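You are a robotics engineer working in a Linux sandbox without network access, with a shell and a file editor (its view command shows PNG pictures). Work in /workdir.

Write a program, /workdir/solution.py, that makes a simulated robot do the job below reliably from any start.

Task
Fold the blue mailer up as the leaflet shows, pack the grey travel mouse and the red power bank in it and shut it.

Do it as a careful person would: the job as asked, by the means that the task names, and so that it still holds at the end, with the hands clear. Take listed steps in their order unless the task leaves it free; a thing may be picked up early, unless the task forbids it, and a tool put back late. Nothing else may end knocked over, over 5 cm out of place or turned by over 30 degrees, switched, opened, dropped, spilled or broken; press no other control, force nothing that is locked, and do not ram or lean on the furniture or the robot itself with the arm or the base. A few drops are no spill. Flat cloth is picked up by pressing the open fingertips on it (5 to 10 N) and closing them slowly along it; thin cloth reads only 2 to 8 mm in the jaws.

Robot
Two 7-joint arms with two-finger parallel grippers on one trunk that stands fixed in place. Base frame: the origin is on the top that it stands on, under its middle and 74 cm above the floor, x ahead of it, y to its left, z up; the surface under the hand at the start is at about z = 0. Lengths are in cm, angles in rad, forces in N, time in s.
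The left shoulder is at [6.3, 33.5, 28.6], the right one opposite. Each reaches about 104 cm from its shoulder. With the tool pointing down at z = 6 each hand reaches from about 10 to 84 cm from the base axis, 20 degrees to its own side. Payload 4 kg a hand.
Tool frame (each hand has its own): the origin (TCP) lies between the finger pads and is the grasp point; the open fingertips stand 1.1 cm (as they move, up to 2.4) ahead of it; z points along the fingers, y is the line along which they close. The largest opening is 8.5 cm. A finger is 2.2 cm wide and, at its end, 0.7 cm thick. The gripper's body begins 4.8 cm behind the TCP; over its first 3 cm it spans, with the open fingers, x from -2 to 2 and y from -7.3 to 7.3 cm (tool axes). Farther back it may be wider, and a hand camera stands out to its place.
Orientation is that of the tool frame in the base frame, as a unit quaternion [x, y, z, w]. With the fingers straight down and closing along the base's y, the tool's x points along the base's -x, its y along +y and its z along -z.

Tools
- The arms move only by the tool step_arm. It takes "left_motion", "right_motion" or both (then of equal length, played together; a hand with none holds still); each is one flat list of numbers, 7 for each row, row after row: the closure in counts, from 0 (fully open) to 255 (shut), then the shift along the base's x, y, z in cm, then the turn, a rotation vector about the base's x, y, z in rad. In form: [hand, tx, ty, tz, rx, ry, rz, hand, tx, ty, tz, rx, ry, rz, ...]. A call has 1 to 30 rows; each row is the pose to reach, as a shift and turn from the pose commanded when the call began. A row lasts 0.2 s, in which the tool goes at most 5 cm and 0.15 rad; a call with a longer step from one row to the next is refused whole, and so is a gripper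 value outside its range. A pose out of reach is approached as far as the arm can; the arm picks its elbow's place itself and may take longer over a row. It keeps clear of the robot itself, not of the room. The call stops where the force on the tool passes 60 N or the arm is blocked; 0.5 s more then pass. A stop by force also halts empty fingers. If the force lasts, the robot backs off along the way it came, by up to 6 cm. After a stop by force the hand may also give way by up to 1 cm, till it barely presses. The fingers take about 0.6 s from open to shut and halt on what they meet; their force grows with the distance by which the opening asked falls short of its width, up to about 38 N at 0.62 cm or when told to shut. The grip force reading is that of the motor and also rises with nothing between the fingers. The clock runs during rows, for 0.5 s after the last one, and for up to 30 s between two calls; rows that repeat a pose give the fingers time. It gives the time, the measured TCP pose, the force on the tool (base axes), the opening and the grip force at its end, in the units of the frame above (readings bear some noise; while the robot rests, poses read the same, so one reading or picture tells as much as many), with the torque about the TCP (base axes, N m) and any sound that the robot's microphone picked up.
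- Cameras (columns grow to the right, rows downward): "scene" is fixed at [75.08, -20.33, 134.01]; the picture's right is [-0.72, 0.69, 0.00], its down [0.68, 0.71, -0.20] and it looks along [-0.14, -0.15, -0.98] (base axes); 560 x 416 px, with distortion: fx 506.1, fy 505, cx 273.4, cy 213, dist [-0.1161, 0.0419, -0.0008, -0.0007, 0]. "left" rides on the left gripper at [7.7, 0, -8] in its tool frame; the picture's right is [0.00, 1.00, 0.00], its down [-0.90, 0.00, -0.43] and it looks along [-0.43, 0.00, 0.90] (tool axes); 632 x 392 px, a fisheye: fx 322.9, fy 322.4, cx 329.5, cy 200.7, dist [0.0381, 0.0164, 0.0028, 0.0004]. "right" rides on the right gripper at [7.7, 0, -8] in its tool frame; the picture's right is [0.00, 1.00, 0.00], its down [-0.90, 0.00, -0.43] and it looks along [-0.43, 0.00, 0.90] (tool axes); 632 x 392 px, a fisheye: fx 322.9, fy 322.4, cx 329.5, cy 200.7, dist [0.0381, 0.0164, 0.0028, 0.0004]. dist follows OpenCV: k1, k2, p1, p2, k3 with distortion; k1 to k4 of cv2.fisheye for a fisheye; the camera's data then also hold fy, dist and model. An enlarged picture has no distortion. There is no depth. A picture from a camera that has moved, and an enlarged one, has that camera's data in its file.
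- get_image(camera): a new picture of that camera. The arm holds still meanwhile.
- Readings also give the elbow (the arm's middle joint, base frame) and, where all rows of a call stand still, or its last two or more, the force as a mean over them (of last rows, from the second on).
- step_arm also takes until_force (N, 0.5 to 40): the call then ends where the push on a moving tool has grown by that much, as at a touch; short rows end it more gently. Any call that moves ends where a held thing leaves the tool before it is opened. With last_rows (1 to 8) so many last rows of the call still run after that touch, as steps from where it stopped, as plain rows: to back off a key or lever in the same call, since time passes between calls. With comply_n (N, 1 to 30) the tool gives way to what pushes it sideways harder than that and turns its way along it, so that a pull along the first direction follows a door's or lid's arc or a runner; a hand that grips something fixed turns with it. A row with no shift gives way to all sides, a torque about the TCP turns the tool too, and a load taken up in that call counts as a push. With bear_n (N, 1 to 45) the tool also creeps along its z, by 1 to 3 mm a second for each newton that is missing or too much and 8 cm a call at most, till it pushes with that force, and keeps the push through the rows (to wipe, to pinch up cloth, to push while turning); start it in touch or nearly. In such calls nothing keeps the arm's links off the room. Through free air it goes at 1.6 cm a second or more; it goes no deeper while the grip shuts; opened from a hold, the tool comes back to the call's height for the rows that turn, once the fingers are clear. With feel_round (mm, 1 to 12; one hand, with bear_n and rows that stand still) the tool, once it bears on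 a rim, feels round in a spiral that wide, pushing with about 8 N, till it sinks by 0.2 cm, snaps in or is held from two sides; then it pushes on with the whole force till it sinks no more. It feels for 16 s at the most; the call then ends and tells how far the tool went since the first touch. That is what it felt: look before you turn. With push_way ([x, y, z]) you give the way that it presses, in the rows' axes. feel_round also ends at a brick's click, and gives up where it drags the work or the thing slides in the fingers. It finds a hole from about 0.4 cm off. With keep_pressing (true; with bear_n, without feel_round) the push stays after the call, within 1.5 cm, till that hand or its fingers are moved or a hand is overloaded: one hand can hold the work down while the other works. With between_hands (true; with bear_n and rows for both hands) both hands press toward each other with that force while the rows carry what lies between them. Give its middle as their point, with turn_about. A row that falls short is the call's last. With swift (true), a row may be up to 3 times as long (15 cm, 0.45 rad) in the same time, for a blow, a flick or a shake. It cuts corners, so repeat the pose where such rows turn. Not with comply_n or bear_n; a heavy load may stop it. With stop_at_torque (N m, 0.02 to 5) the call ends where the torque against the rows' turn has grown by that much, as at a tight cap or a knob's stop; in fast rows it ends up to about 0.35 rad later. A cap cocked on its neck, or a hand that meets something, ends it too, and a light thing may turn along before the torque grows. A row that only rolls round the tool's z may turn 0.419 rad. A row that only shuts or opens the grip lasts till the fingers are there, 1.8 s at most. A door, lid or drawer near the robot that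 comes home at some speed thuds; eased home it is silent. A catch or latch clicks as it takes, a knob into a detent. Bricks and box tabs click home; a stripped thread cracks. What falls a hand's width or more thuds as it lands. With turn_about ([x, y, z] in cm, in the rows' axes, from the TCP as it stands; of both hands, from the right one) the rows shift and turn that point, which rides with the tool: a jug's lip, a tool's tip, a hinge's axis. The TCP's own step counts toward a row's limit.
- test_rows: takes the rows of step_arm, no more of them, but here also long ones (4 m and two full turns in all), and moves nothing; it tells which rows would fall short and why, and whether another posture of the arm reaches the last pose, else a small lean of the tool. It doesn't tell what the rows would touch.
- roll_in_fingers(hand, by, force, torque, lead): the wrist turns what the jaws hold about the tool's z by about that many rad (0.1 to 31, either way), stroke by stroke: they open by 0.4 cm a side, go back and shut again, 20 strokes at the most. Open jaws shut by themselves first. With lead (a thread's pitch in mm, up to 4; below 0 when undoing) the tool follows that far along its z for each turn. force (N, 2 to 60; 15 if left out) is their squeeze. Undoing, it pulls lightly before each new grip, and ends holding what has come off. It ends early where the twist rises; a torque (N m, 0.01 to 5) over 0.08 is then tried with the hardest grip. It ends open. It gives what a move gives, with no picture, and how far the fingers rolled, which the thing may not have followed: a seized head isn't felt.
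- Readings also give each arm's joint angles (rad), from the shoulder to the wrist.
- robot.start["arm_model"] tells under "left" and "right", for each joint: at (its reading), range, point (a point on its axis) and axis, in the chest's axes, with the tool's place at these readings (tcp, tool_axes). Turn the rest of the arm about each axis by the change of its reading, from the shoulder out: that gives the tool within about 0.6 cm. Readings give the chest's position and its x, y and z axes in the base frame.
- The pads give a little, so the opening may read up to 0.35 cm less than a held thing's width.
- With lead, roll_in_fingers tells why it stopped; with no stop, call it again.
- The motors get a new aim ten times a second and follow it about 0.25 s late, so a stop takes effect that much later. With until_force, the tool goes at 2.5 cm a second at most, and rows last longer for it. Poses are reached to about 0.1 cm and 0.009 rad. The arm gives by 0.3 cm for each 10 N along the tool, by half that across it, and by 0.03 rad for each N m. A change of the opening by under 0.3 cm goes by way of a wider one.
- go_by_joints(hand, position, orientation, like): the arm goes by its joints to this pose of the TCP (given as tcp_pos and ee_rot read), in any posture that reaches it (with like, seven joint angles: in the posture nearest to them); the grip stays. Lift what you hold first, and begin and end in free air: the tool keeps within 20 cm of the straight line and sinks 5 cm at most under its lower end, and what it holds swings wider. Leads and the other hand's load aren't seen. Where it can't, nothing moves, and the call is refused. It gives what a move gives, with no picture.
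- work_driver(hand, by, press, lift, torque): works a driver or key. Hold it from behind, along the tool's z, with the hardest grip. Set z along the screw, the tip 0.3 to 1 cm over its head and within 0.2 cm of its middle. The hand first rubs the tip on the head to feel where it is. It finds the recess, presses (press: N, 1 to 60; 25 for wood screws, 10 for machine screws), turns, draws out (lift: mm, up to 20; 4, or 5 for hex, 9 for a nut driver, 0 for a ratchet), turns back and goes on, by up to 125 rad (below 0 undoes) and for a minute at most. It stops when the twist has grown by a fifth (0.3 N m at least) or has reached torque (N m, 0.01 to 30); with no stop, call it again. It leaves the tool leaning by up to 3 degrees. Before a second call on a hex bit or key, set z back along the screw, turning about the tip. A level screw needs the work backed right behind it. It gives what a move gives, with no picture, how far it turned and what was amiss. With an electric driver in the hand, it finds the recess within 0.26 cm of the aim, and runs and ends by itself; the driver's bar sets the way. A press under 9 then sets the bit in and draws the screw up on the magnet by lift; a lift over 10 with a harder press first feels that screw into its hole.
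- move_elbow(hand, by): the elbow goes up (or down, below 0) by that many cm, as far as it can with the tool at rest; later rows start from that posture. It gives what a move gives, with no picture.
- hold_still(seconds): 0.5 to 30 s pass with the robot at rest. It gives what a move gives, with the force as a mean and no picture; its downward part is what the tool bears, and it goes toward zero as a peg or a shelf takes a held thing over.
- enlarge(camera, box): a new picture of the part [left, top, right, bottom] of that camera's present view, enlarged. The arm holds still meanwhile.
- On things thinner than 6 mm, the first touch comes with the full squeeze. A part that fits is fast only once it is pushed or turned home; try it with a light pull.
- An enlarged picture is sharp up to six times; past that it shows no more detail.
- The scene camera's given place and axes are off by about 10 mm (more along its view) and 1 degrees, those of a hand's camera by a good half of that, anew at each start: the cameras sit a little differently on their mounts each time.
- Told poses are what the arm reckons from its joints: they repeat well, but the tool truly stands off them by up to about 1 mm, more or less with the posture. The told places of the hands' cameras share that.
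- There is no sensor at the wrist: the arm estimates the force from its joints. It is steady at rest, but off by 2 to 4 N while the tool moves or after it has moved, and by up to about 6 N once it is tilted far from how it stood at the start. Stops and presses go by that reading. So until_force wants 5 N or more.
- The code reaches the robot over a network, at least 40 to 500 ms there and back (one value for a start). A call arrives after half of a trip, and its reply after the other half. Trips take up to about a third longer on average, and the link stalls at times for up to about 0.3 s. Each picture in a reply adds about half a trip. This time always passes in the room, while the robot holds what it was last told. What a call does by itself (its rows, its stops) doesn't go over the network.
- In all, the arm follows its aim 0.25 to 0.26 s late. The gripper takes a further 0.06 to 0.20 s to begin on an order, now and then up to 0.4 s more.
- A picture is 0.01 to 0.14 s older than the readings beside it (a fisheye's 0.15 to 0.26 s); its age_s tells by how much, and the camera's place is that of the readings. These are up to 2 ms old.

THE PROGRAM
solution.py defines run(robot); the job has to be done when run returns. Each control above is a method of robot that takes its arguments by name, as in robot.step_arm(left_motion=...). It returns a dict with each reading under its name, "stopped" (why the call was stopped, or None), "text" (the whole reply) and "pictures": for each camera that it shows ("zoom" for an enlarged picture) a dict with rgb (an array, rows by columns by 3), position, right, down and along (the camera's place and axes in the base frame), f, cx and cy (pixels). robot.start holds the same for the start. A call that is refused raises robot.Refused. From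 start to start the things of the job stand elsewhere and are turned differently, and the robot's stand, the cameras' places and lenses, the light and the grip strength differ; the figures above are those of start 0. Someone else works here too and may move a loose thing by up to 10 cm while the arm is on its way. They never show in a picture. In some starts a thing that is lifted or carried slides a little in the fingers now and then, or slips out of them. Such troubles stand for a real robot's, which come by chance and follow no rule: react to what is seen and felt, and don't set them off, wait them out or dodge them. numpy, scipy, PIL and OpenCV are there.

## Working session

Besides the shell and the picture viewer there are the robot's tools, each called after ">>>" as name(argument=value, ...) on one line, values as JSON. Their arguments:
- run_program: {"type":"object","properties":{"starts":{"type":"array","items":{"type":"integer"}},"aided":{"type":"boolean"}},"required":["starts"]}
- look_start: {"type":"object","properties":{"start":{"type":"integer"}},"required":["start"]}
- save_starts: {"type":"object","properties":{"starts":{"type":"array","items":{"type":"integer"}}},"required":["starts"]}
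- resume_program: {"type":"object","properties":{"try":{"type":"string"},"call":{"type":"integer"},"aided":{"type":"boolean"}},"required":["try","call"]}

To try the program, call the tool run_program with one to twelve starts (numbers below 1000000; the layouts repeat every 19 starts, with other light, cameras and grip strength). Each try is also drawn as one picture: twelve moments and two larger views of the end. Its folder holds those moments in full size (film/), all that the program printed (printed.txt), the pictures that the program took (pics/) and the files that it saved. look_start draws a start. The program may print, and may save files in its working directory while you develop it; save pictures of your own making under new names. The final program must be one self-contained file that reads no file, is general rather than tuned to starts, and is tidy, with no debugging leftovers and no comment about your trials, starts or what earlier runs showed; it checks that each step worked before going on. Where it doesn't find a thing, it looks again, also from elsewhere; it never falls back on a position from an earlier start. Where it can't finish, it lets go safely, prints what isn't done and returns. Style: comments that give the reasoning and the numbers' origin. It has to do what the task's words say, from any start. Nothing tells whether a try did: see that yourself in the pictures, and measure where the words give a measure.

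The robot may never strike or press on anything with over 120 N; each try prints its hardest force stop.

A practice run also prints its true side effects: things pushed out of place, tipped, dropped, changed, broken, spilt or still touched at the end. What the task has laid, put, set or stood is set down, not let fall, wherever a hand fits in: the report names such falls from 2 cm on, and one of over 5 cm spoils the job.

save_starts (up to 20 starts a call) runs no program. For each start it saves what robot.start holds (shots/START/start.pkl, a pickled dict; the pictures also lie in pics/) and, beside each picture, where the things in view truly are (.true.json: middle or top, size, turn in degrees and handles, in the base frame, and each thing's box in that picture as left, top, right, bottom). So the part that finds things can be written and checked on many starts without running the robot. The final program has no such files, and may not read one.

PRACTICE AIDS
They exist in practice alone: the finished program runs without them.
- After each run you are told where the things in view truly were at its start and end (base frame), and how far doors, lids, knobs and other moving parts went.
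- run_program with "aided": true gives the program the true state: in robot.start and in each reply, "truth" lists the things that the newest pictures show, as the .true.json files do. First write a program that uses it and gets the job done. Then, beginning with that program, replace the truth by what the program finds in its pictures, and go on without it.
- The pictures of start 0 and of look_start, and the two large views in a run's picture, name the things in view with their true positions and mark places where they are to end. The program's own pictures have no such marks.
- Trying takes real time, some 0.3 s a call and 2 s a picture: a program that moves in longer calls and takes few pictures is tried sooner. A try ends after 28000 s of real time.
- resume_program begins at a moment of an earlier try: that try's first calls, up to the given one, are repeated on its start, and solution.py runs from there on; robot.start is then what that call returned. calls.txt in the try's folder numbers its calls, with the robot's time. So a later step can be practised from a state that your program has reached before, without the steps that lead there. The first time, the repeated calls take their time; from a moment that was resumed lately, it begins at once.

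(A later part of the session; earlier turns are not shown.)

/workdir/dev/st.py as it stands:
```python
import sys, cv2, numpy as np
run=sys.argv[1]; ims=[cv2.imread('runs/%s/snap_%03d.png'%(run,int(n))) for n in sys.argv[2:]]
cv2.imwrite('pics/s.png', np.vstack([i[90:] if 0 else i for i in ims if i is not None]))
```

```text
truly, parts that move: blue mailer left lid wing turns from 90 (shut) to 0 (open) degrees: 0 at the start, 0 to 0.1 on the way, 0.1 at the end; blue mailer tuck flap turns from 90 (shut) to 0 (open) degrees: -0 at the start, -0 to 0.3 on the way, 0.3 at the end; blue mailer lid turns from 90 (shut) to 0 (open) degrees: -0 at the start, -1.5 to 8.1 on the way, -0.1 at the end; blue mailer left back ear turns from 90 (shut) to 0 (open) degrees: 0 at the start, -13.4 to 164.5 on the way, 89.5 at the end; blue mailer back wall turns from 90 (shut) to 0 (open) degrees: -0 at the start, -0.4 to 143.7 on the way, 87.9 at the end; blue mailer right inner wall turns from 90 (shut) to 0 (open) degrees: 0 at the start, -1.3 to 12.9 on the way, -1.3 at the end; blue mailer right wall top turns from 90 (shut) to 0 (open) degrees: 0 at the start, 0 to 30.9 on the way, 22.9 at the end; blue mailer right lid wing turns from 90 (shut) to 0 (open) degrees: 0 at the start, 0 to 0 on the way, 0 at the end
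Not done: raising the outer wall at the left hand, and the steps after it.

start 28: the simulator could not run this start; take another

start 30: the program ran to its end; ended at 623 s after 261 calls; force stops 0; side effects: none; picture: runs/059_start30/film.png
truly, at the start (base frame, cm): blue mailer middle [52.7, -33.7, 0.2], turned 142.0 degrees; grey travel mouse middle [65.1, -61.4, 1.1], turned 146.0 degrees; blue mailer inside top [52.5, -34.0, 0.3], turned 142.0 degrees; red power bank middle [30.9, -30.5, 0.9], turned -22.0 degrees; leaflet middle [26.5, -64.4, 13.3], turned 135.0 degrees; blue mailer left lid wing middle [50.3, -54.6, 0.2], turned to 0.0 degrees (shut 90.0, open 0.0); blue mailer tuck flap middle [36.4, -54.5, 0.2], turned to -0.0 degrees (shut 90.0, open 0.0); blue mailer lid middle [41.7, -47.8, 0.2], turned to -0.0 degrees (shut 90.0, open 0.0); blue mailer left back ear middle [56.8, -48.1, 0.2], turned to 0.0 degrees (shut 90.0, open 0.0); blue mailer back wall middle [47.2, -40.8, 0.2], turned to -0.0 degrees (shut 90.0, open 0.0); blue mailer right front ear middle [48.7, -19.2, 0.2], turned to -0.0 degrees (shut 90.0, open 0.0); blue mailer right lid wing middle [33.0, -41.0, 0.2], turned to 0.0 degrees (shut 90.0, open 0.0); blue mailer left outer wall middle [63.0, -41.7, 0.2], turned to -0.0 degrees (shut 90.0, open 0.0); blue mailer left wall top middle [65.7, -43.8, 0.2], turned to 0.0 degrees (shut 90.0, open 0.0); blue mailer front wall middle [58.3, -26.5, 0.2], turned to 0.0 degrees (shut 90.0, open 0.0); blue mailer left inner wall middle [68.4, -45.9, 0.2], turned to 0.0 degrees (shut 90.0, open 0.0)
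truly, at the end (base frame, cm): blue mailer left wall top middle [47.7, -32.0, 6.5], turned to 86.3 degrees (shut 90.0, open 0.0); blue mailer right wall top middle [44.4, -13.2, 6.5], turned to 83.7 degrees (shut 90.0, open 0.0); blue mailer left outer wall middle [47.8, -32.3, 3.3], turned to 89.6 degrees (shut 90.0, open 0.0); blue mailer left lid wing middle [47.5, -31.1, 3.9], turned to 92.4 degrees (shut 90.0, open 0.0); blue mailer right outer wall middle [44.3, -12.9, 3.3], turned to 89.6 degrees (shut 90.0, open 0.0); blue mailer right lid wing middle [44.5, -14.1, 3.9], turned to 92.2 degrees (shut 90.0, open 0.0); blue mailer left inner wall middle [47.7, -31.6, 3.4], turned to 93.0 degrees (shut 90.0, open 0.0); blue mailer right inner wall middle [44.4, -13.6, 3.4], turned to 95.6 degrees (shut 90.0, open 0.0); blue mailer lid middle [46.0, -22.6, 6.2], turned to 91.1 degrees (shut 90.0, open 0.0); blue mailer front wall middle [51.9, -21.5, 3.3], turned to 89.1 degrees (shut 90.0, open 0.0); blue mailer tuck flap middle [51.6, -21.6, 3.2], turned to 88.5 degrees (shut 90.0, open 0.0); blue mailer back wall middle [40.3, -23.6, 3.3], turned to 91.2 degrees (shut 90.0, open 0.0); leaflet middle [26.5, -64.4, 13.3], turned 135.0 degrees; dishcloth middle [15.9, 5.5, 1.6], its own corners [[14.9, -0.6, 0.2], [6.7, 1.9, 0.1], [20.9, 16.9, 0.1], [30.6, 0.1, 0.1]], 33% lying open; red plug middle [78.8, -62.1, 0.6], turned 135.0 degrees
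truly, parts that move: blue mailer left lid wing turns from 90 (shut) to 0 (open) degrees: 0 at the start, 0 to 172 on the way, 92.4 at the end; blue mailer tuck flap turns from 90 (shut) to 0 (open) degrees: -0 at the start, -1.5 to 108.1 on the way, 88.5 at the end; blue mailer lid turns from 90 (shut) to 0 (open) degrees: -0 at the start, -2.3 to 91.1 on the way, 91.1 at the end; blue mailer left back ear turns from 90 (shut) to 0 (open) degrees: 0 at the start, -11 to 163.4 on the way, 89.5 at the end; blue mailer back wall turns from 90 (shut) to 0 (open) degrees: -0 at the start, -0.4 to 142.6 on the way, 91.2 at the end; blue mailer right front ear turns from 90 (shut) to 0 (open) degrees: -0 at the start, -30.6 to 161 on the way, 89.5 at the end; blue mailer right lid wing turns from 90 (shut) to 0 (open) degrees: 0 at the start, 0 to 172 on the way, 92.2 at the end; blue mailer left outer wall turns from 90 (shut) to 0 (open) degrees: -0 at the start, -0 to 90.4 on the way, 89.6 at the end
The mailer is folded, packed and shut.

start 32: the program ran to its end; ended at 567 s after 262 calls; force stops 0; side effects: none; picture: runs/059_start32/film.png
truly, at the start (base frame, cm): blue mailer middle [56.0, -32.9, 0.2], turned 126.0 degrees; grey travel mouse middle [63.7, -65.2, 1.1], turned 171.0 degrees; blue mailer inside top [55.7, -33.1, 0.3], turned 126.0 degrees; red power bank middle [24.6, -32.6, 0.9], turned 16.0 degrees; leaflet middle [29.6, -66.6, 13.3], turned 133.0 degrees; blue mailer left lid wing middle [47.9, -52.4, 0.2], turned to 0.0 degrees (shut 90.0, open 0.0); blue mailer tuck flap middle [34.5, -48.4, 0.2], turned to -0.0 degrees (shut 90.0, open 0.0); blue mailer lid middle [41.4, -43.4, 0.2], turned to -0.0 degrees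 (shut 90.0, open 0.0); blue mailer right inner wall middle [44.3, -16.7, 0.2], turned to 0.0 degrees (shut 90.0, open 0.0); blue mailer left back ear middle [55.9, -47.9, 0.2], turned to 0.0 degrees (shut 90.0, open 0.0); blue mailer right wall top middle [46.3, -19.5, 0.2], turned to 0.0 degrees (shut 90.0, open 0.0); blue mailer right outer wall middle [48.4, -22.3, 0.2], turned to -0.0 degrees (shut 90.0, open 0.0); blue mailer back wall middle [48.6, -38.2, 0.2], turned to -0.0 degrees (shut 90.0, open 0.0); dishcloth middle [15.9, 5.5, 1.6], its own corners [[14.9, -0.6, 0.2], [6.7, 1.9, 0.1], [20.9, 16.9, 0.1], [30.6, 0.1, 0.1]], 33% lying open; blue mailer right front ear middle [56.1, -17.8, 0.2], turned to -0.0 degrees (shut 90.0, open 0.0); blue mailer right back ear middle [41.7, -28.3, 0.2], turned to 0.0 degrees (shut 90.0, open 0.0)
truly, at the end (base frame, cm): blue mailer middle [45.8, -23.3, 0.2], turned 101.0 degrees; blue mailer right wall top middle [44.0, -13.9, 6.5], turned to 82.8 degrees (shut 90.0, open 0.0); blue mailer left wall top middle [47.5, -32.6, 6.5], turned to 86.2 degrees (shut 90.0, open 0.0); blue mailer right outer wall middle [44.0, -13.6, 3.3], turned to 89.6 degrees (shut 90.0, open 0.0); blue mailer right lid wing middle [44.1, -14.7, 3.9], turned to 90.7 degrees (shut 90.0, open 0.0); blue mailer right inner wall middle [44.1, -14.3, 3.4], turned to 96.5 degrees (shut 90.0, open 0.0); blue mailer left outer wall middle [47.6, -32.9, 3.3], turned to 89.6 degrees (shut 90.0, open 0.0); blue mailer left lid wing middle [47.3, -31.8, 3.9], turned to 91.2 degrees (shut 90.0, open 0.0); blue mailer left inner wall middle [47.4, -32.2, 3.4], turned to 93.2 degrees (shut 90.0, open 0.0); blue mailer lid middle [45.7, -23.3, 6.2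], turned to 91.1 degrees (shut 90.0, open 0.0); blue mailer front wall middle [51.6, -22.2, 3.3], turned to 89.1 degrees (shut 90.0, open 0.0); blue mailer tuck flap middle [51.3, -22.2, 3.2], turned to 88.5 degrees (shut 90.0, open 0.0); blue mailer back wall middle [40.0, -24.3, 3.3], turned to 91.2 degrees (shut 90.0, open 0.0); leaflet middle [29.6, -66.6, 13.3], turned 133.0 degrees; dishcloth middle [15.9, 5.5, 1.6], its own corners [[14.9, -0.6, 0.2], [6.7, 1.9, 0.1], [20.9, 16.9, 0.1], [30.6, 0.1, 0.1]], 33% lying open; red plug middle [78.8, -62.1, 0.6], turned 135.0 degrees
truly, parts that move: blue mailer left lid wing turns from 90 (shut) to 0 (open) degrees: 0 at the start, 0 to 172 on the way, 91.2 at the end; blue mailer tuck flap turns from 90 (shut) to 0 (open) degrees: -0 at the start, -0.3 to 108 on the way, 88.5 at the end; blue mailer lid turns from 90 (shut) to 0 (open) degrees: -0 at the start, -1.7 to 91.1 on the way, 91.1 at the end; blue mailer right inner wall turns from 90 (shut) to 0 (open) degrees: 0 at the start, 0 to 109.5 on the way, 96.5 at the end; blue mailer left back ear turns from 90 (shut) to 0 (open) degrees: 0 at the start, -12.4 to 161.5 on the way, 89.5 at the end; blue mailer right wall top turns from 90 (shut) to 0 (open) degrees: 0 at the start, 0 to 98.9 on the way, 82.8 at the end; blue mailer right outer wall turns from 90 (shut) to 0 (open) degrees: -0 at the start, -0.1 to 90.4 on the way, 89.6 at the end; blue mailer back wall turns from 90 (shut) to 0 (open) degrees: -0 at the start, -0.3 to 143.3 on the way, 91.2 at the end
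The mailer is folded, packed and shut.

start 34: the program ran to its end; ended at 609 s after 273 calls; force stops 0; side effects: none; picture: runs/059_start34/film.png
truly, at the start (base frame, cm): blue mailer middle [58.0, -35.0, 0.2], turned 142.0 degrees; grey travel mouse middle [59.5, -65.3, 1.1], turned 92.0 degrees; blue mailer inside top [57.7, -35.3, 0.3], turned 142.0 degrees; red power bank middle [31.9, -33.5, 0.9], turned -138.0 degrees; leaflet middle [27.9, -66.2, 13.3], turned 133.0 degrees; blue mailer tuck flap middle [41.9, -56.0, 0.2], turned to -0.0 degrees (shut 90.0, open 0.0); blue mailer right inner wall middle [42.2, -22.9, 0.2], turned to 0.0 degrees (shut 90.0, open 0.0); blue mailer lid middle [47.1, -49.2, 0.2], turned to -0.0 degrees (shut 90.0, open 0.0); blue mailer left lid wing middle [55.8, -56.0, 0.2], turned to 0.0 degrees (shut 90.0, open 0.0); blue mailer right wall top middle [44.9, -25.0, 0.2], turned to 0.0 degrees (shut 90.0, open 0.0); blue mailer right front ear middle [53.8, -20.5, 0.2], turned to -0.0 degrees (shut 90.0, open 0.0); dishcloth middle [15.9, 5.5, 1.6], its own corners [[14.9, -0.6, 0.2], [6.7, 1.9, 0.1], [20.9, 16.9, 0.1], [30.6, 0.1, 0.1]], 33% lying open; blue mailer right lid wing middle [38.3, -42.6, 0.2], turned to 0.0 degrees (shut 90.0, open 0.0); blue mailer right outer wall middle [47.7, -27.1, 0.2], turned to -0.0 degrees (shut 90.0, open 0.0); blue mailer back wall middle [52.5, -42.2, 0.2], turned to -0.0 degrees (shut 90.0, open 0.0); blue mailer left back ear middle [62.2, -49.5, 0.2], turned to 0.0 degrees (shut 90.0, open 0.0)
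truly, at the end (base frame, cm): blue mailer right wall top middle [45.5, -12.8, 6.5], turned to 84.7 degrees (shut 90.0, open 0.0); blue mailer left wall top middle [47.9, -31.7, 6.5], turned to 85.5 degrees (shut 90.0, open 0.0); blue mailer right outer wall middle [45.5, -12.5, 3.3], turned to 89.6 degrees (shut 90.0, open 0.0); blue mailer right lid wing middle [45.6, -13.7, 3.9], turned to 91.5 degrees (shut 90.0, open 0.0); blue mailer right inner wall middle [45.6, -13.2, 3.4], turned to 94.6 degrees (shut 90.0, open 0.0); blue mailer left outer wall middle [48.0, -32.0, 3.3], turned to 89.6 degrees (shut 90.0, open 0.0); blue mailer left lid wing middle [47.8, -30.8, 3.9], turned to 91.7 degrees (shut 90.0, open 0.0); blue mailer left inner wall middle [47.9, -31.3, 3.4], turned to 93.8 degrees (shut 90.0, open 0.0); blue mailer lid middle [46.7, -22.2, 6.2], turned to 91.1 degrees (shut 90.0, open 0.0); blue mailer front wall middle [52.6, -21.5, 3.3], turned to 89.1 degrees (shut 90.0, open 0.0); blue mailer tuck flap middle [52.3, -21.5, 3.2], turned to 88.5 degrees (shut 90.0, open 0.0); blue mailer back wall middle [40.9, -23.0, 3.3], turned to 91.2 degrees (shut 90.0, open 0.0); leaflet middle [27.9, -66.2, 13.3], turned 133.0 degrees; dishcloth middle [15.9, 5.5, 1.6], its own corners [[14.9, -0.6, 0.2], [6.7, 1.9, 0.1], [20.9, 16.9, 0.1], [30.6, 0.1, 0.1]], 33% lying open; red plug middle [78.8, -62.1, 0.6], turned 135.0 degrees
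truly, parts that move: blue mailer tuck flap turns from 90 (shut) to 0 (open) degrees: -0 at the start, -0.4 to 107.9 on the way, 88.5 at the end; blue mailer right inner wall turns from 90 (shut) to 0 (open) degrees: 0 at the start, 0 to 109.1 on the way, 94.6 at the end; blue mailer lid turns from 90 (shut) to 0 (open) degrees: -0 at the start, -3.1 to 91.1 on the way, 91.1 at the end; blue mailer left lid wing turns from 90 (shut) to 0 (open) degrees: 0 at the start, 0 to 172 on the way, 91.7 at the end; blue mailer right wall top turns from 90 (shut) to 0 (open) degrees: 0 at the start, 0 to 98.9 on the way, 84.7 at the end; blue mailer right front ear turns from 90 (shut) to 0 (open) degrees: -0 at the start, -24.9 to 163.3 on the way, 89.5 at the end; blue mailer right lid wing turns from 90 (shut) to 0 (open) degrees: 0 at the start, 0 to 172 on the way, 91.5 at the end; blue mailer right outer wall turns from 90 (shut) to 0 (open) degrees: -0 at the start, -0.1 to 91.1 on the way, 89.6 at the end
The mailer is folded, packed and shut.
```

```bash
cd /workdir; for s in 23 26; do echo == $s; awk '/folding the back wall/{f=1} f' runs/059_start$s/log.txt | awk '/^STEP/{n++} n<4' | grep -v "settle\|overbend\|fold_back:[23]" | cut -c1-170; done; for s in 20 21 22 24 25 27 30 32 34; do echo $s $(awk '/folding the back wall/{f=1} f' runs/059_start$s/log.txt | awk '/^STEP/{n++} n<3' | grep -o "^ *[0-9]* [a-z_]*:[0-9]*\|[lr]fe=[-0-9]*\|fw=[0-9]*" | tr '\n' ' ' | sed 's/ \+/ /g; s/[0-9]* [a-z_]*:[0-9]* \([0-9]* [a-z_]*:[0-9]* \)*\([0-9]* [a-z_]*:[0-9]* \)/\2/g'); done
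```

```text
== 23
STEP call 32 t66 elbow -12: folding the back wall
  33 pinch_front:7  |L 3.4,-6.1,3.5 F-1,1,-2 g0.3 s-4 r67
  34 carry:2 fw=36 M0.0,-0.4,9.7 y-0 t16 |L 3.5,-9.2,9.2 F-2,3,-4 g0.3 s31 r47
  35 carry:5  M0.0,-0.3,9.5 y+0 t15 |L 3.5,-9.2,9.2 F-1,2,-4 g0.3 s30 r50
  36 fold_back:14 fw=32 M-0.1,-0.2,9.2 y+0 t12 |R -11.9,25.4,10.0 F0,-0,-0 g0.0 s17 r11
  37 fold_back:15  M-0.0,-0.1,9.0 y+0 t9 |R -4.9,25.5,5.8 F-1,-3,1 g0.0 s15 r10
  38 fold_back:16 bw=3 rfe=-27 fw=104 M-0.0,0.0,1.3 y-1 t11 |L 3.4,-5.7,3.6 F0,2,-0 g0.3 s16 r40
  39 release_front:1 fw=77 M0.6,0.8,1.8 y+1 t11 |L 6.9,-5.4,14.3 F-0,1,-2 g4.0 s-0 r36
    >> stopped in row 3 (left hand): the held thing left the tool; the commanded pose is now the measured one
LOOK 53 [[157, 143], [235, 201], [187, 142]] 0.3s err -0.11,-0.10 y-0.3 rfe -1/-24 lfe -0/-24
STEP call 53 t120 elbow -12: turning the mailer to the arms
  54 pinch_front:7  M0.1,0.0,0.3 y+0 t1 |L 3.5,-6.6,3.4 F1,2,-2 g0.3 s-4 r52
  55 carry:2 bw=70 fw=64 M0.2,-0.2,1.5 y+0 t13 |L 3.6,-6.6,6.0 F0,2,-3 g0.3 s-6 r52
  56 carry:5  M0.1,-0.1,1.5 y+0 t13 |L 3.6,-6.5,5.8 F-0,2,-2 g0.3 s-5 r58
  57 turn_to_arms:4 fw=77 M0.0,-0.0,0.2 y+0 t1 |L 3.5,-6.5,3.4 F-1,1,-2 g0.3 s-4 r60
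  58 release_front:1  |L 6.1,-7.7,14.7 F-0,2,-2 g4.0 s-6 r49
LOOK 62 [[185, 176], [181, 149], [180, 158]] 0.3s err -0.12,-0.01 y-0.1 rfe -0/-24 lfe 0/-24
STEP call 62 t140 elbow -10: folding the ears at the right hand
  63 fold_ears:5  |L 4.0,-0.4,3.7 F-1,3,-1 g4.0 s1 r55 |R -22.0,-0.0,13.1 F2,-1,1 g0.0 s7 r24
  64 fold_ears:6  |L 3.9,-0.5,0.7 F2,1,10 g4.0 s3 r55
  65 fold_ears:15  |R -13.5,11.0,2.0 F0,0,-0 g0.0 s7 r36
  66 fold_ears:16 bw=62 lbe=164 |R -6.2,4.7,2.8 F1,-3,0 g0.0 s3 r36
  67 fold_ears:17 lbe=85 |R -22.0,0.0,9.0 F2,-1,0 g0.0 s7 r28
  68 fold_ears:15 fw=82 lfe=-47 |R -13.4,-10.1,2.0 F1,-2,-0 g0.0 s5 r35
  69 fold_ears:16 lfe=-33 |R -6.2,-4.3,2.5 F0,-2,0 g0.0 s3 r47
  70 fold_ears:17  |R -22.1,0.0,9.0 F2,-2,-1 g0.0 s7 r27
  71 fold_ears:19 lfe=-30 M0.2,-0.1,0.3 y+1 t1 |L 12.1,-0.4,13.1 F-1,1,-2 g4.0 s-2 r47
LOOK 75 [[214, 195], [175, 150], [183, 159]] 0.5s err -0.14,-0.01 y-0.1 rfe 0/-23 lfe 83/-30
== 26
STEP call 34 t74 elbow -12: folding the back wall
  35 pinch_front:7  |L 3.5,-6.0,3.5 F-0,0,-2 g0.3 s2 r67
  36 carry:2 fw=38 M-0.0,-0.5,9.7 y-0 t17 |L 3.4,-9.2,9.2 F-0,-1,-1 g0.3 s68 r36
  37 carry:5  M0.1,-0.3,9.6 y+0 t17 |L 3.5,-9.2,9.2 F0,1,0 g0.3 s67 r38
  38 fold_back:14 fw=34 M0.0,-0.3,9.3 y+0 t13 |R -11.9,25.5,9.9 F-1,-2,-1 g0.0 s17 r11
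  39 fold_back:15  M0.1,-0.2,9.0 y+0 t11 |R -4.9,25.5,5.7 F-1,-1,-2 g0.0 s15 r11
  40 fold_back:16 rfe=-25 fw=104 bw=3 lfe=-27 M0.0,-0.1,1.3 y+0 t11 |L 3.4,-5.7,3.6 F0,-0,1 g0.3 s7 r38
  41 release_front:1 fw=79 M0.5,0.6,1.7 y+1 t11 |L 6.9,-5.4,14.4 F0,-0,-3 g4.0 s6 r36
    >> stopped in row 3 (left hand): the held thing left the tool; the commanded pose is now the measured one
LOOK 55 [[187, 179], [209, 187], [217, 163]] 0.3s err -0.14,0.07 y0.6 fw 93/76 rfe 0/-24 lfe 0/-25
STEP call 55 t130 elbow -12: turning the mailer to the arms
  56 pinch_front:7 fw=92 bw=70 |L 3.5,-5.8,3.4 F1,-1,-0 g0.3 s4 r47
  57 carry:2 fw=80 M0.1,-0.1,1.5 y-1 t13 |L 3.5,-5.7,6.0 F1,-0,-1 g0.3 s5 r48
  58 carry:5 bw=67 M0.1,-0.2,1.5 y+0 t12 |L 3.5,-5.7,5.9 F1,0,0 g0.3 s25 r65
  59 turn_to_arms:4 fw=93 |L 3.5,-5.7,3.4 F1,-1,0 g0.3 s25 r64
  60 release_front:1 fw=76 |L 6.0,-5.5,14.9 F-0,-1,-1 g4.0 s25 r65
LOOK 64 [[206, 161], [207, 178], [213, 196]] 0.4s err -0.17,0.06 y0.3 fw 99/76 rfe 0/-24 lfe 0/-26
STEP call 64 t151 elbow -9: folding the ears at the right hand
  65 fold_ears:5  |L 3.9,-0.5,3.7 F0,-0,-0 g4.0 s24 r55 |R -22.0,-0.0,13.0 F-1,-2,-1 g0.0 s7 r23
  66 fold_ears:6  |L 3.9,-0.6,0.7 F6,1,15 g4.0 s24 r54
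  67 fold_ears:15  |R -13.5,11.0,2.0 F0,-2,-2 g0.0 s6 r37
  68 fold_ears:16 lbe=162 bw=64 |R -6.2,4.7,2.8 F-1,-2,-0 g0.0 s3 r36
  69 fold_ears:17  |R -22.0,-0.0,9.0 F-1,-3,-1 g0.0 s7 r27
  70 fold_ears:15 lbe=83 fw=81 lfe=-37 |R -13.5,-8.0,2.0 F-1,-2,-2 g0.0 s4 r36
  71 fold_ears:16  |R -6.3,-3.4,1.7 F-0,-1,-1 g0.0 s3 r47
  72 fold_ears:17  |R -22.1,-0.0,9.0 F-1,-0,-1 g0.0 s8 r26
  73 fold_ears:19 lfe=-34 M0.1,-0.1,0.2 y-0 t1 |L 12.0,-0.5,13.9 F1,-0,0 g4.0 s25 r47
LOOK 77 [[220, 166], [188, 166], [205, 186]] 0.4s err -0.14,0.06 y0.7 fw 98/81 rfe 0/-24 lfe 83/-34
20 34 carry:2 fw=36 37 fold_back:15 fw=33 38 fold_back:16 fw=104 39 release_front:1 fw=74 55 carry:2 fw=61 57 turn_to_arms:4 fw=73 59 settle:2
21 35 carry:2 fw=36 37 fold_back:14 fw=31 39 fold_back:16 rfe=-24 fw=104 lfe=-24 40 release_front:1 fw=77 42 fold_back:24 fw=86 43 fold_back:25 fw=77 56 carry:2 fw=65 58 turn_to_arms:4 fw=77 59 release_front:1 fw=74 60 settle:2
22 35 carry:2 fw=38 39 fold_back:16 fw=104 40 release_front:1 fw=76 56 carry:2 fw=66 58 turn_to_arms:4 fw=78 60 settle:2
24 34 pinch_front:7 fw=89 35 carry:2 fw=37 37 fold_back:14 fw=32 39 fold_back:16 fw=104 rfe=-28 lfe=-30 40 release_front:1 fw=79 42 fold_back:24 fw=88 rfe=-25 43 fold_back:25 fw=78 50 settle:2 lfe=-26 55 carry:2 fw=66 57 turn_to_arms:4 fw=78 58 release_front:1 fw=75 59 settle:2
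25 34 carry:2 fw=37 38 fold_back:16 fw=104 39 release_front:1 fw=77 40 fold_back:23 rfe=-12 41 fold_back:24 fw=79 42 fold_back:25 fw=74 56 carry:2 fw=64 58 turn_to_arms:4 fw=76 60 settle:2
27 34 carry:2 fw=36 37 fold_back:15 fw=33 38 fold_back:16 fw=103 39 release_front:1 fw=76 40 fold_back:23 rfe=-14 41 fold_back:24 fw=80 42 fold_back:25 fw=73 56 carry:2 fw=62 58 turn_to_arms:4 fw=74 60 settle:2
30 34 carry:2 fw=37 38 fold_back:16 fw=104 39 release_front:1 fw=76 41 fold_back:24 rfe=-10 55 carry:2 fw=62 57 turn_to_arms:4 fw=75 59 settle:2
32 35 carry:2 fw=37 39 fold_back:16 fw=104 40 release_front:1 fw=77 56 carry:2 fw=65 58 turn_to_arms:4 fw=77 60 settle:2
34 34 carry:2 fw=35 38 fold_back:16 fw=103 39 release_front:1 fw=73 55 carry:2 fw=62 57 turn_to_arms:4 fw=74 59 settle:2
```

```bash
cd /workdir; for s in 23 26 20; do echo == $s; awk '/folding the front wall/{f=1} f' runs/059_start$s/log.txt | awk '/^STEP/{n++} n<2' | cut -c1-130; done; for s in 20 21 22 23 24 25 26 27 30 32 34; do echo $s $(grep -o "[lr]fe=[-0-9]*\|^STEP call [0-9]*" runs/059_start$s/log.txt | sed 's/STEP call /|/' | head -22 | tr '\n' ' '); done; sed -n 1,75p src/a_geom.py | grep -n "ear" ; python3 dev/st.py 059_start23 37 38 68 69
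```

```text
== 23
STEP call 17 t36 elbow -16: folding the front wall
  18 fold_front:5  |R 3.0,3.4,3.9 F1,-1,-1 g8.5 s-24 r30 |L 7.0,-17.0,13.0 F1,1,-3 g0.0 s16 r64
    >> right hand out of reach, approached as far as the arm can: row 1
  20 fold_front:6  |R 3.1,3.4,0.8 F2,2,17 g8.6 s-12 r29
  21 fold_front:7  |L 5.0,-16.0,-3.1 F-1,1,-2 g0.0 s26 r49
  23 fold_front:8 fw=135 |L 4.9,-3.4,4.1 F-0,-1,0 g0.0 s41 r59
  24 overbend:9 rfe=-11 fw=141 lfe=-11 |L 4.9,-3.0,3.7 F2,-7,5 g0.0 s48 r55
  25 overbend:9 rfe=-21 fw=145 lfe=-21 |L 4.9,-2.8,3.5 F2,-8,7 g0.0 s50 r54
  26 overbend:9 rfe=-46 fw=152 lfe=-46 |L 4.8,-2.4,3.0 F5,-14,12 g0.0 s51 r53
  27 fold_front:11 rfe=-30 fw=85 lfe=-30 |L 5.2,-11.8,3.3 F0,3,-2 g0.0 s24 r58
  28 fold_front:13  |R 3.0,3.5,11.9 F-1,-3,1 g8.5 s2 r31 |L 8.0,-14.0,14.0 F0,1,-1 g0.0 s15 r59
  29 settle:2  |L 19.9,-2.0,22.0 F0,2,-0 g4.0 s-11 r40 |R -5.0,14.0,25.0 F1,-0,-1 g4.0 s9 r50
LOOK 32 [[151, 134], [151, 138], [154, 149]] 0.2s err -0.02,0.22 y0.1 rfe -0/-30 lfe 0/-30
== 26
STEP call 18 t41 elbow -17: folding the front wall
  19 fold_front:5  |R 3.1,3.4,3.8 F-2,-1,1 g8.5 s-25 r29 |L 7.0,-17.1,13.0 F-1,-0,-1 g0.0 s42 r63
    >> right hand out of reach, approached as far as the arm can: row 1
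  21 fold_front:6  |R 3.1,3.4,0.7 F-0,3,24 g8.6 s-12 r29
  22 fold_front:7  |L 5.0,-16.1,-3.0 F1,-0,0 g0.0 s60 r38
  24 fold_front:8 fw=134 |L 4.9,-3.5,4.0 F1,-5,1 g0.0 s40 r57
  25 overbend:9 rfe=-6 fw=138 lfe=-6 |L 4.9,-3.2,3.8 F4,-8,4 g0.0 s40 r57
  26 overbend:9 rfe=-16 fw=143 lfe=-16 |L 4.8,-3.0,3.6 F5,-10,9 g0.0 s40 r57
  27 overbend:9 rfe=-24 fw=146 lfe=-24 |L 4.8,-2.8,3.4 F6,-11,10 g0.0 s40 r57
  28 overbend:9 rfe=-55 fw=155 lfe=-55 |L 4.8,-2.4,2.7 F5,-16,14 g0.0 s40 r57
  29 fold_front:11 rfe=-32 fw=87 lfe=-33 |L 5.2,-11.9,3.2 F-0,-1,-0 g0.0 s56 r46
  30 fold_front:13  |R 3.0,3.5,11.8 F-2,0,-0 g8.5 s1 r31 |L 8.0,-14.0,14.0 F1,-0,-2 g0.0 s39 r58
  31 settle:2  |L 20.0,-2.0,22.0 F-0,-1,-2 g4.0 s-1 r41 |R -5.0,14.0,25.0 F-1,-1,-1 g4.1 s9 r50
LOOK 34 [[252, 238], [150, 137], [163, 148]] 0.3s err 0.00,0.18 y0.1 rfe -0/-32 lfe -1/-33
== 20
STEP call 17 t34 elbow -16: folding the front wall
  18 fold_front:5  |R 3.0,3.5,3.9 F-2,-2,1 g8.5 s-24 r30 |L 7.0,-17.0,13.0 F3,0,-2 g0.0 s30 r64
    >> right hand out of reach, approached as far as the arm can: row 1
  20 fold_front:6  |R 3.0,3.4,0.8 F-1,1,20 g8.6 s-11 r29
  21 fold_front:7  |L 4.9,-16.0,-2.9 F2,1,-1 g0.0 s46 r43
  23 fold_front:8 fw=133 |L 4.9,-3.4,4.1 F1,-3,-1 g0.0 s41 r58
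  24 overbend:9 fw=137 rfe=-4 lfe=-4 |L 4.9,-3.1,3.9 F4,-6,3 g0.0 s42 r58
  25 overbend:9 fw=145 rfe=-20 lfe=-20 |L 4.9,-2.7,3.4 F8,-13,9 g0.0 s41 r58
  26 overbend:9 fw=148 rfe=-28 lfe=-28 |L 4.9,-2.6,3.2 F8,-12,10 g0.0 s42 r57
  27 fold_front:11 fw=81 rfe=-11 lfe=-11 |L 5.1,-12.4,3.6 F3,2,-0 g0.0 s43 r52
  28 fold_front:13  |R 3.0,3.5,11.8 F-2,-2,0 g8.5 s2 r32 |L 8.0,-13.9,13.9 F4,0,-3 g0.0 s30 r60
  29 settle:2  |L 19.9,-1.9,22.0 F2,-2,-1 g4.0 s-6 r41 |R -5.0,14.0,25.0 F0,-2,-0 g4.0 s9 r50
LOOK 32 [[158, 154], [157, 145], [158, 144]] 0.3s err 0.03,-0.09 y-0.6 rfe 0/-11 lfe 0/-11
20 |0 |9 |17 rfe=-4 lfe=-4 rfe=-20 lfe=-20 rfe=-28 lfe=-28 rfe=-11 lfe=-11 |32 |53 |62 lfe=158 lfe=81 |75 rfe=165 rfe=85 |88 rfe=90 rfe=85
21 |0 |9 |17 rfe=-6 lfe=-6 rfe=-16 lfe=-16 rfe=-23 lfe=-23 rfe=-52 lfe=-52 rfe=-31 lfe=-32 |33 rfe=-24 lfe=-24 |54 |64 lfe=163 lfe=84 |77 rfe=160
22 |0 |9 |17 rfe=-6 lfe=-6 rfe=-16 lfe=-16 rfe=-24 lfe=-24 rfe=-29 lfe=-29 rfe=-11 lfe=-11 |33 |54 |63 lfe=-26 lfe=140 lfe=71 |77 rfe=163 rfe=84
23 |0 |9 |17 rfe=-11 lfe=-11 rfe=-21 lfe=-21 rfe=-46 lfe=-46 rfe=-30 lfe=-30 |32 rfe=-27 rfe=-24 lfe=-24 |53 |62 lfe=-47 lfe=-33 lfe=-30 |75 rfe=167
24 |0 |9 |17 rfe=-6 lfe=-6 rfe=-16 lfe=-16 rfe=-25 lfe=-25 rfe=-65 lfe=-65 rfe=-31 lfe=-33 |33 rfe=-28 lfe=-30 rfe=-25 lfe=-26 |53 |62 lfe=-46 lfe=-37
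25 |0 |9 |17 rfe=-6 lfe=-6 rfe=-24 lfe=-24 rfe=-32 lfe=-32 rfe=-14 lfe=-14 |32 rfe=-12 |54 |63 lfe=-18 lfe=136 lfe=69 |77 rfe=163 rfe=83 |91
26 |0 |9 |18 rfe=-6 lfe=-6 rfe=-16 lfe=-16 rfe=-24 lfe=-24 rfe=-55 lfe=-55 rfe=-32 lfe=-33 |34 rfe=-25 lfe=-27 |55 |64 lfe=-37 lfe=-34 |77 rfe=-40
27 |0 |9 |17 rfe=-7 lfe=-7 rfe=-25 lfe=-25 rfe=-35 lfe=-35 rfe=-17 lfe=-17 |32 rfe=-14 |54 |63 lfe=156 lfe=79 |76 rfe=161 rfe=82 |90 rfe=92
30 |0 |9 |17 rfe=-6 lfe=-6 rfe=-22 lfe=-22 rfe=-31 lfe=-31 rfe=-13 lfe=-13 |32 rfe=-10 |53 |62 lfe=158 lfe=80 |75 rfe=161 rfe=82 |89 rfe=91
32 |0 |9 |17 rfe=-6 lfe=-6 rfe=-16 lfe=-16 rfe=-25 lfe=-25 rfe=-31 lfe=-31 rfe=-12 lfe=-12 |33 |54 |63 lfe=159 lfe=80 |76 rfe=162 rfe=82 |90
34 |0 |9 |17 rfe=-6 lfe=-6 rfe=-16 lfe=-16 rfe=-25 lfe=-25 rfe=-9 lfe=-9 |32 |53 |62 lfe=158 lfe=80 |75 rfe=163 rfe=83 |89 rfe=92 rfe=83
42:def bearing(v):
```

View /workdir/pics/s.png

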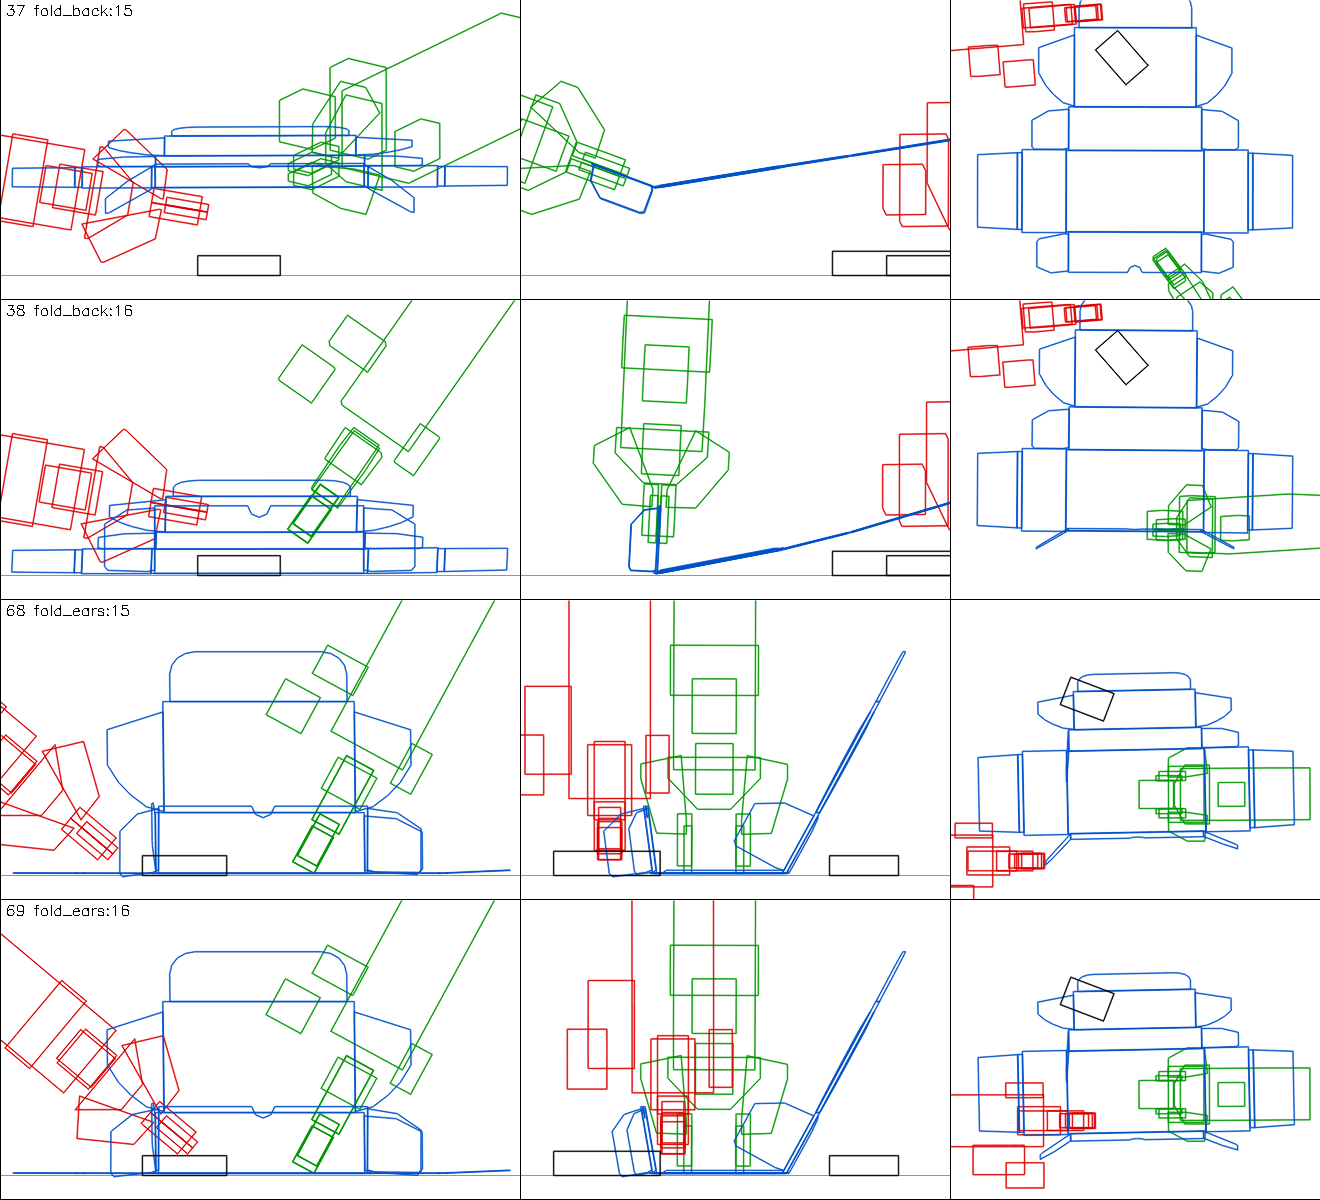

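```bash
cd /workdir; echo == 25; awk '/folding the ears at the right/{f=1} f' runs/059_start25/log.txt | grep -v "settle\|fold_ears:[56]" | head -62 | cut -c1-150; echo == 27; awk '/rolling the inner wall at the right/{f=1} f' runs/059_start27/log.txt | grep -v "settle" | grep "row=\|STEP\|LOOK\|raise_flap\|rwt" | head -40 | cut -c1-150
```

```text
== 25
STEP call 63 t143 elbow -10: folding the ears at the right hand
  66 fold_ears:15  |R -13.5,11.0,2.0 F-1,-0,0 g0.0 s6 r36
  67 fold_ears:16 bw=63 lbe=162 |R -6.2,4.7,2.8 F-2,-3,1 g0.0 s2 r36
  68 fold_ears:17 lbe=83 |R -22.0,0.0,9.0 F-0,0,1 g0.0 s7 r28
  69 fold_ears:15 lfe=-18 M0.3,-0.0,0.2 y+2 t0 |R -14.4,-8.8,2.4 F-14,-3,7 g0.0 s4 r36
  70 fold_ears:16 fw=65 lfe=136 M0.6,-0.3,0.2 y+4 t0 |R -6.3,-3.5,1.9 F-1,1,-0 g0.0 s2 r48
  71 fold_ears:17 lfe=69 M0.6,-0.3,0.2 y+4 t0 |R -22.1,-0.0,9.0 F0,-1,1 g0.0 s7 r28
    >> stopped in row 3 (left hand): the held thing left the tool; the commanded pose is now the measured one
  73 fold_ears:19  M0.6,-0.2,0.2 y+4 t0 |L 12.1,-0.3,13.7 F1,0,1 g4.0 s20 r49
LOOK 77 [[209, 198], [169, 136], [187, 154]] 1.1s err -0.23,-0.07 y-0.1 rfe 0/-11 lfe 83/69
STEP call 77 t179 elbow -15: folding the ears at the left hand
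  80 fold_ears:15  |L 13.5,11.5,1.8 F1,2,1 g0.0 s74 r11
  81 fold_ears:16 rbe=168 |L 6.3,5.1,2.6 F2,1,-1 g0.0 s67 r29
  82 fold_ears:17  |L 22.1,0.1,8.8 F0,1,-1 g0.0 s52 r20
  83 fold_ears:15  |L 13.5,-10.8,1.8 F2,2,1 g0.0 s44 r47
  84 fold_ears:16 rfe=163 rbe=86 |L 6.2,-4.5,2.6 F2,3,1 g0.0 s52 r43
  85 fold_ears:17 rfe=83 |L 22.0,0.2,8.9 F2,2,3 g0.0 s52 r20
    >> stopped in row 3 (right hand): the held thing left the tool; the commanded pose is now the measured one
  87 fold_ears:19  |R -11.8,-0.3,13.9 F-1,-0,0 g3.9 s-7 r48
LOOK 91 [[207, 202], [180, 155], [176, 149]] 0.4s err -0.23,-0.04 y-0.0 lfe 83/69
STEP call 91 t218 elbow -12: raising the outer wall at the left hand
  92 raise_flap:3  |L 26.0,-0.1,1.2 F1,1,1 g0.0 s57 r19
  93 pinch_front:7 bw=61 fw=70 |R -3.3,-6.9,3.1 F-1,-1,-1 g0.3 s-7 r42
  94 raise_flap:5 low=4 M0.0,0.1,1.7 y+0 t7 |R -3.8,-6.9,4.5 F-0,-1,-1 g0.3 s-9 r38
  95 raise_flap:6  M0.0,0.1,1.7 y+0 t7 |L 20.8,0.0,1.2 F3,2,1 g0.0 s60 r22
  96 raise_flap:7 row=12 rwt=7 riw=6 low=1 |R -3.4,-7.0,3.1 F-2,-0,7 g0.3 s-7 r42
  97 raise_flap:8 rfe=94 rbe=93 row=92 rwt=4 riw=3 |L 9.9,0.0,7.3 F3,2,2 g0.0 s85 r28
  98 raise_flap:9 rfe=83 rbe=86 row=42 |L 25.0,0.0,5.0 F2,2,0 g0.0 s71 r19
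  99 raise_flap:10  |L 26.0,0.0,17.0 F2,3,0 g0.0 s39 r20 |R -3.3,-7.0,3.1 F-2,-0,0 g0.3 s-7 r42
  100 release_front:1  |R -5.9,-8.8,14.3 F-1,-0,-1 g4.0 s-6 r25
LOOK 104 [[206, 200], [168, 154], [185, 155]] 0.4s err -0.24,0.05 y-0.1 rbe 90/86 lfe 83/69
STEP call 104 t246 elbow -9: raising the outer wall at the right hand
  105 raise_flap:3  |R -25.8,0.2,1.0 F-1,-2,0 g0.0 s6 r26
  106 pinch_front:7  |L 3.5,-7.0,3.3 F3,1,1 g0.3 s35 r54
  107 raise_flap:5  M0.4,-0.1,1.6 y+0 t7 |L 4.0,-7.1,4.7 F0,2,2 g0.3 s38 r59
  108 raise_flap:6  M0.4,0.0,1.5 y+0 t7 |R -20.6,0.1,1.0 F-2,-1,-0 g0.0 s6 r33
  109 raise_flap:7 low=11 lwt=6 liw=6 M0.3,-0.1,0.2 y+0 t0 |L 3.5,-7.0,3.3 F4,2,7 g0.3 s34 r54
  110 raise_flap:8 lbe=89 low=89 lwt=4 liw=2 lfe=89 M0.3,-0.1,0.2 y+0 t0 |R -9.8,0.2,7.2 F-2,-1,3 g0.0 s-1 r26
  111 raise_flap:9 lbe=83 low=41 lfe=69 M0.3,-0.2,0.2 y+0 t0 |R -24.8,0.1,4.9 F0,0,0 g0.0 s3 r11
  112 raise_flap:10  M0.3,0.0,0.2 y+0 t0 |R -25.9,0.1,16.9 F-0,-0,-0 g0.0 s6 r14 |L 3.5,-7.0,3.3 F3,2,0 g0.3 s34 r55
  113 release_front:1  M0.3,0.0,0.2 y+0 t0 |L 6.0,-8.7,14.5 F3,-1,0 g4.0 s34 r48
LOOK 117 [[199, 191], [171, 159], [175, 139]] 0.6s err -0.25,0.02 y-0.3 rbe 90/86 lbe 88/83 lfe 83/69
STEP call 117 t276 elbow -16: rolling the inner wall at the right hand
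  118 press_ears:12  |L 9.8,0.1,7.0 F1,-1,-1 g6.8 s21 r55
  119 press_ears:13 bw=70 fw=76 |L 9.7,-0.1,6.2 F1,-1,6 g6.9 s20 r56
  120 press_ears:14 bw=92 row=30 fw=90 |L 9.7,-0.1,4.7 F0,-2,10 g1.9 s25 r49
  121 press_ears:16 rfe=86 |L 9.5,-0.1,4.5 F1,-2,20 g2.0 s25 r49
  122 ease:2  |L 9.6,0.4,4.2 F4,1,16 g2.8 s27 r44
  123 ease:2 rbe=89 |L 9.5,0.7,4.2 F1,-1,20 g3.4 s29 r40
LOOK 126 [[124, 121], [18, 14], [165, 156]] 0.7s err -0.18,0.18 y-0.1 rbe 98/89 row 38/31 lbe 88/83 lfe 83/69 low 1/41
  127 ease:2 bw=87 M0.2,-0.4,0.2 y-1 t0 |L 9.3,0.6,4.2 F0,-1,21 g3.8 s30 r37
  128 roll_wall:19 low=0 lwt=1 M0.2,-0.4,0.2 y-1 t0 |R -25.8,0.2,1.1 F-2,0,2 g0.0 s7 r26
  129 roll_wall:20  M0.2,-0.4,0.2 y-1 t0 |R -10.7,0.2,8.1 F-2,-1,1 g0.0 s-1 r25
  130 roll_wall:28  M0.2,-0.4,0.2 y-1 t0 |R -9.2,0.2,7.1 F-1,-1,2 g3.1 s-1 r31
  131 roll_wall:28 lfe=64 M0.2,-0.4,0.2 y-1 t0 |R -8.0,0.2,5.1 F-2,-0,0 g4.8 s4 r43
  132 roll_wall:28 lbe=86 M0.2,-0.4,0.2 y-1 t0 |R -8.5,0.1,2.4 F-0,0,0 g2.9 s14 r32
  133 roll_wall:35 lbe=90 M0.2,-0.4,0.2 y-1 t0 |R -9.3,0.1,1.2 F-1,-0,-0 g0.3 s14 r31
  134 roll_wall:41 rwt=1 M0.2,-0.4,0.2 y-1 t0 |R -9.4,-0.0,0.5 F3,5,35 g0.3 s14 r32
  135 roll_wall:44  M0.2,-0.3,0.6 y-1 t2 |R -9.4,0.2,1.3 F2,-1,-5 g0.3 s15 r31
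  136 roll_wall:45 low=10 M0.1,-0.3,0.6 y-1 t3 |L 9.5,0.3,4.5 F4,3,24 g1.0 s25 r49
  137 roll_wall:46  M0.1,-0.3,0.2 y-1 t0 |R -9.4,0.1,0.5 F1,6,34 g0.3 s14 r32
  138 leave_wall:2 bw=92 l=-3 M0.1,-0.3,0.3 y-1 t1 |R -7.4,0.2,8.0 F-1,-1,-2 g5.0 s15 r34
== 27
STEP call 116 t255 elbow -17: rolling the inner wall at the right hand
  119 press_ears:14 bw=90 fw=90 row=22 M0.3,-0.1,0.2 y-1 t0 |L 9.8,-0.2,4.7 F1,0,9 g1.9 s25 r48
  120 press_ears:16 row=5 M0.3,-0.1,0.2 y-1 t0 |L 9.8,-0.0,4.3 F5,2,17 g2.0 s25 r48
  121 ease:2 row=18 M0.3,-0.1,0.2 y-1 t0 |L 9.8,0.1,4.2 F3,-3,13 g3.0 s27 r44
  122 ease:2 fw=92 row=0 M0.3,-0.1,0.2 y-1 t0 |L 9.7,0.7,4.1 F2,-2,21 g3.5 s29 r39
LOOK 125 [[136, 127], [24, 14], [155, 147]] 0.7s err -0.34,0.27 y0.6 lbe 92/84 lfe 85/79 low 36/41
  129 roll_wall:28 lwt=69 rwt=1 liw=20 M0.3,-0.3,0.2 y-1 t0 |R -8.1,0.1,5.2 F-1,0,6 g4.8 s7 r41
  130 roll_wall:28 lwt=98 row=11 liw=56 M0.3,-0.3,0.2 y-1 t0 |R -8.4,0.1,2.6 F3,-0,4 g2.7 s15 r29
LOOK 144 [[216, 210], [183, 117], [177, 145]] 1.6s err -0.23,0.25 y0.6 fw 96/90 rbe 88/75 rfe 83/67 row 3/11
STEP call 144 t308 elbow -14: raising the outer wall at the left hand
  145 raise_flap:3  |L 25.9,-0.1,1.1 F2,1,-2 g0.0 s52 r24
  146 pinch_front:7 row=3 M0.3,0.3,0.3 y-1 t1 |R -3.3,-5.3,3.5 F2,-0,6 g0.4 s-0 r36
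  147 raise_flap:5  M-0.1,0.2,1.5 y-1 t7 |R -3.9,-5.4,4.7 F1,0,2 g0.3 s-2 r31
  148 raise_flap:6  M-0.1,0.2,1.5 y-1 t7 |L 20.8,-0.1,1.1 F2,3,-3 g0.0 s54 r26
  149 raise_flap:7 rwt=14 riw=13 M-0.0,0.4,0.2 y-1 t0 |R -3.5,-5.5,3.3 F0,-3,9 g0.5 s-0 r36
  150 raise_flap:8 rwt=29 riw=0 M0.1,0.5,0.2 y+0 t0 |L 9.9,-0.0,7.3 F2,2,-3 g0.0 s80 r32
  151 raise_flap:9 rwt=25 M0.1,0.5,0.2 y+0 t0 |L 25.0,-0.0,5.0 F3,1,-5 g0.0 s67 r24
  152 raise_flap:10  M0.1,0.4,0.3 y+0 t2 |L 25.9,-0.0,17.0 F2,3,-4 g0.0 s38 r26 |R -3.5,-5.3,3.6 F1,0,7 g0.4 s-0 r36
LOOK 157 [[194, 188], [195, 152], [169, 143]] 0.2s err -0.31,0.29 y-0.6 rbe 83/75 rfe 83/66 row 12/3 rwt 3/25
STEP call 157 t338 elbow -8: raising the outer wall at the left hand
  158 raise_flap:3  M0.3,-0.3,0.2 y+1 t0 |L 26.0,-0.0,1.2 F2,2,-2 g0.0 s53 r23
  160 raise_flap:5  M0.1,0.1,1.9 y-0 t6 |R -3.9,-5.8,4.7 F-0,-1,2 g0.3 s-1 r39
  161 raise_flap:6  M0.1,0.1,1.9 y-0 t6 |L 20.8,-0.1,1.1 F3,2,-3 g0.0 s55 r26
  162 raise_flap:7 row=6 M0.3,0.0,0.2 y-0 t0 |R -3.4,-5.9,3.3 F1,-0,11 g0.3 s0 r41
  163 raise_flap:8 rwt=31 fw=90 M0.3,0.0,0.2 y+1 t0 |L 9.9,-0.0,7.3 F2,3,-5 g0.0 s80 r31
  164 raise_flap:9 rwt=23 M0.3,0.0,0.2 y+1 t0 |L 25.0,-0.0,5.0 F2,3,-4 g0.0 s67 r24
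  165 raise_flap:10  M0.3,0.1,0.2 y-0 t0 |L 26.0,-0.1,17.1 F2,3,-3 g0.0 s39 r25 |R -3.4,-5.8,3.4 F2,-1,1 g0.3 s0 r41
LOOK 170 [[195, 185], [199, 157], [164, 140]] 0.2s err -0.31,0.24 y0.3 rbe 83/75 rfe 83/67 row 15/8 rwt 3/23 riw 3/-1
STEP call 170 t366 elbow -8: raising the outer wall at the left hand
```

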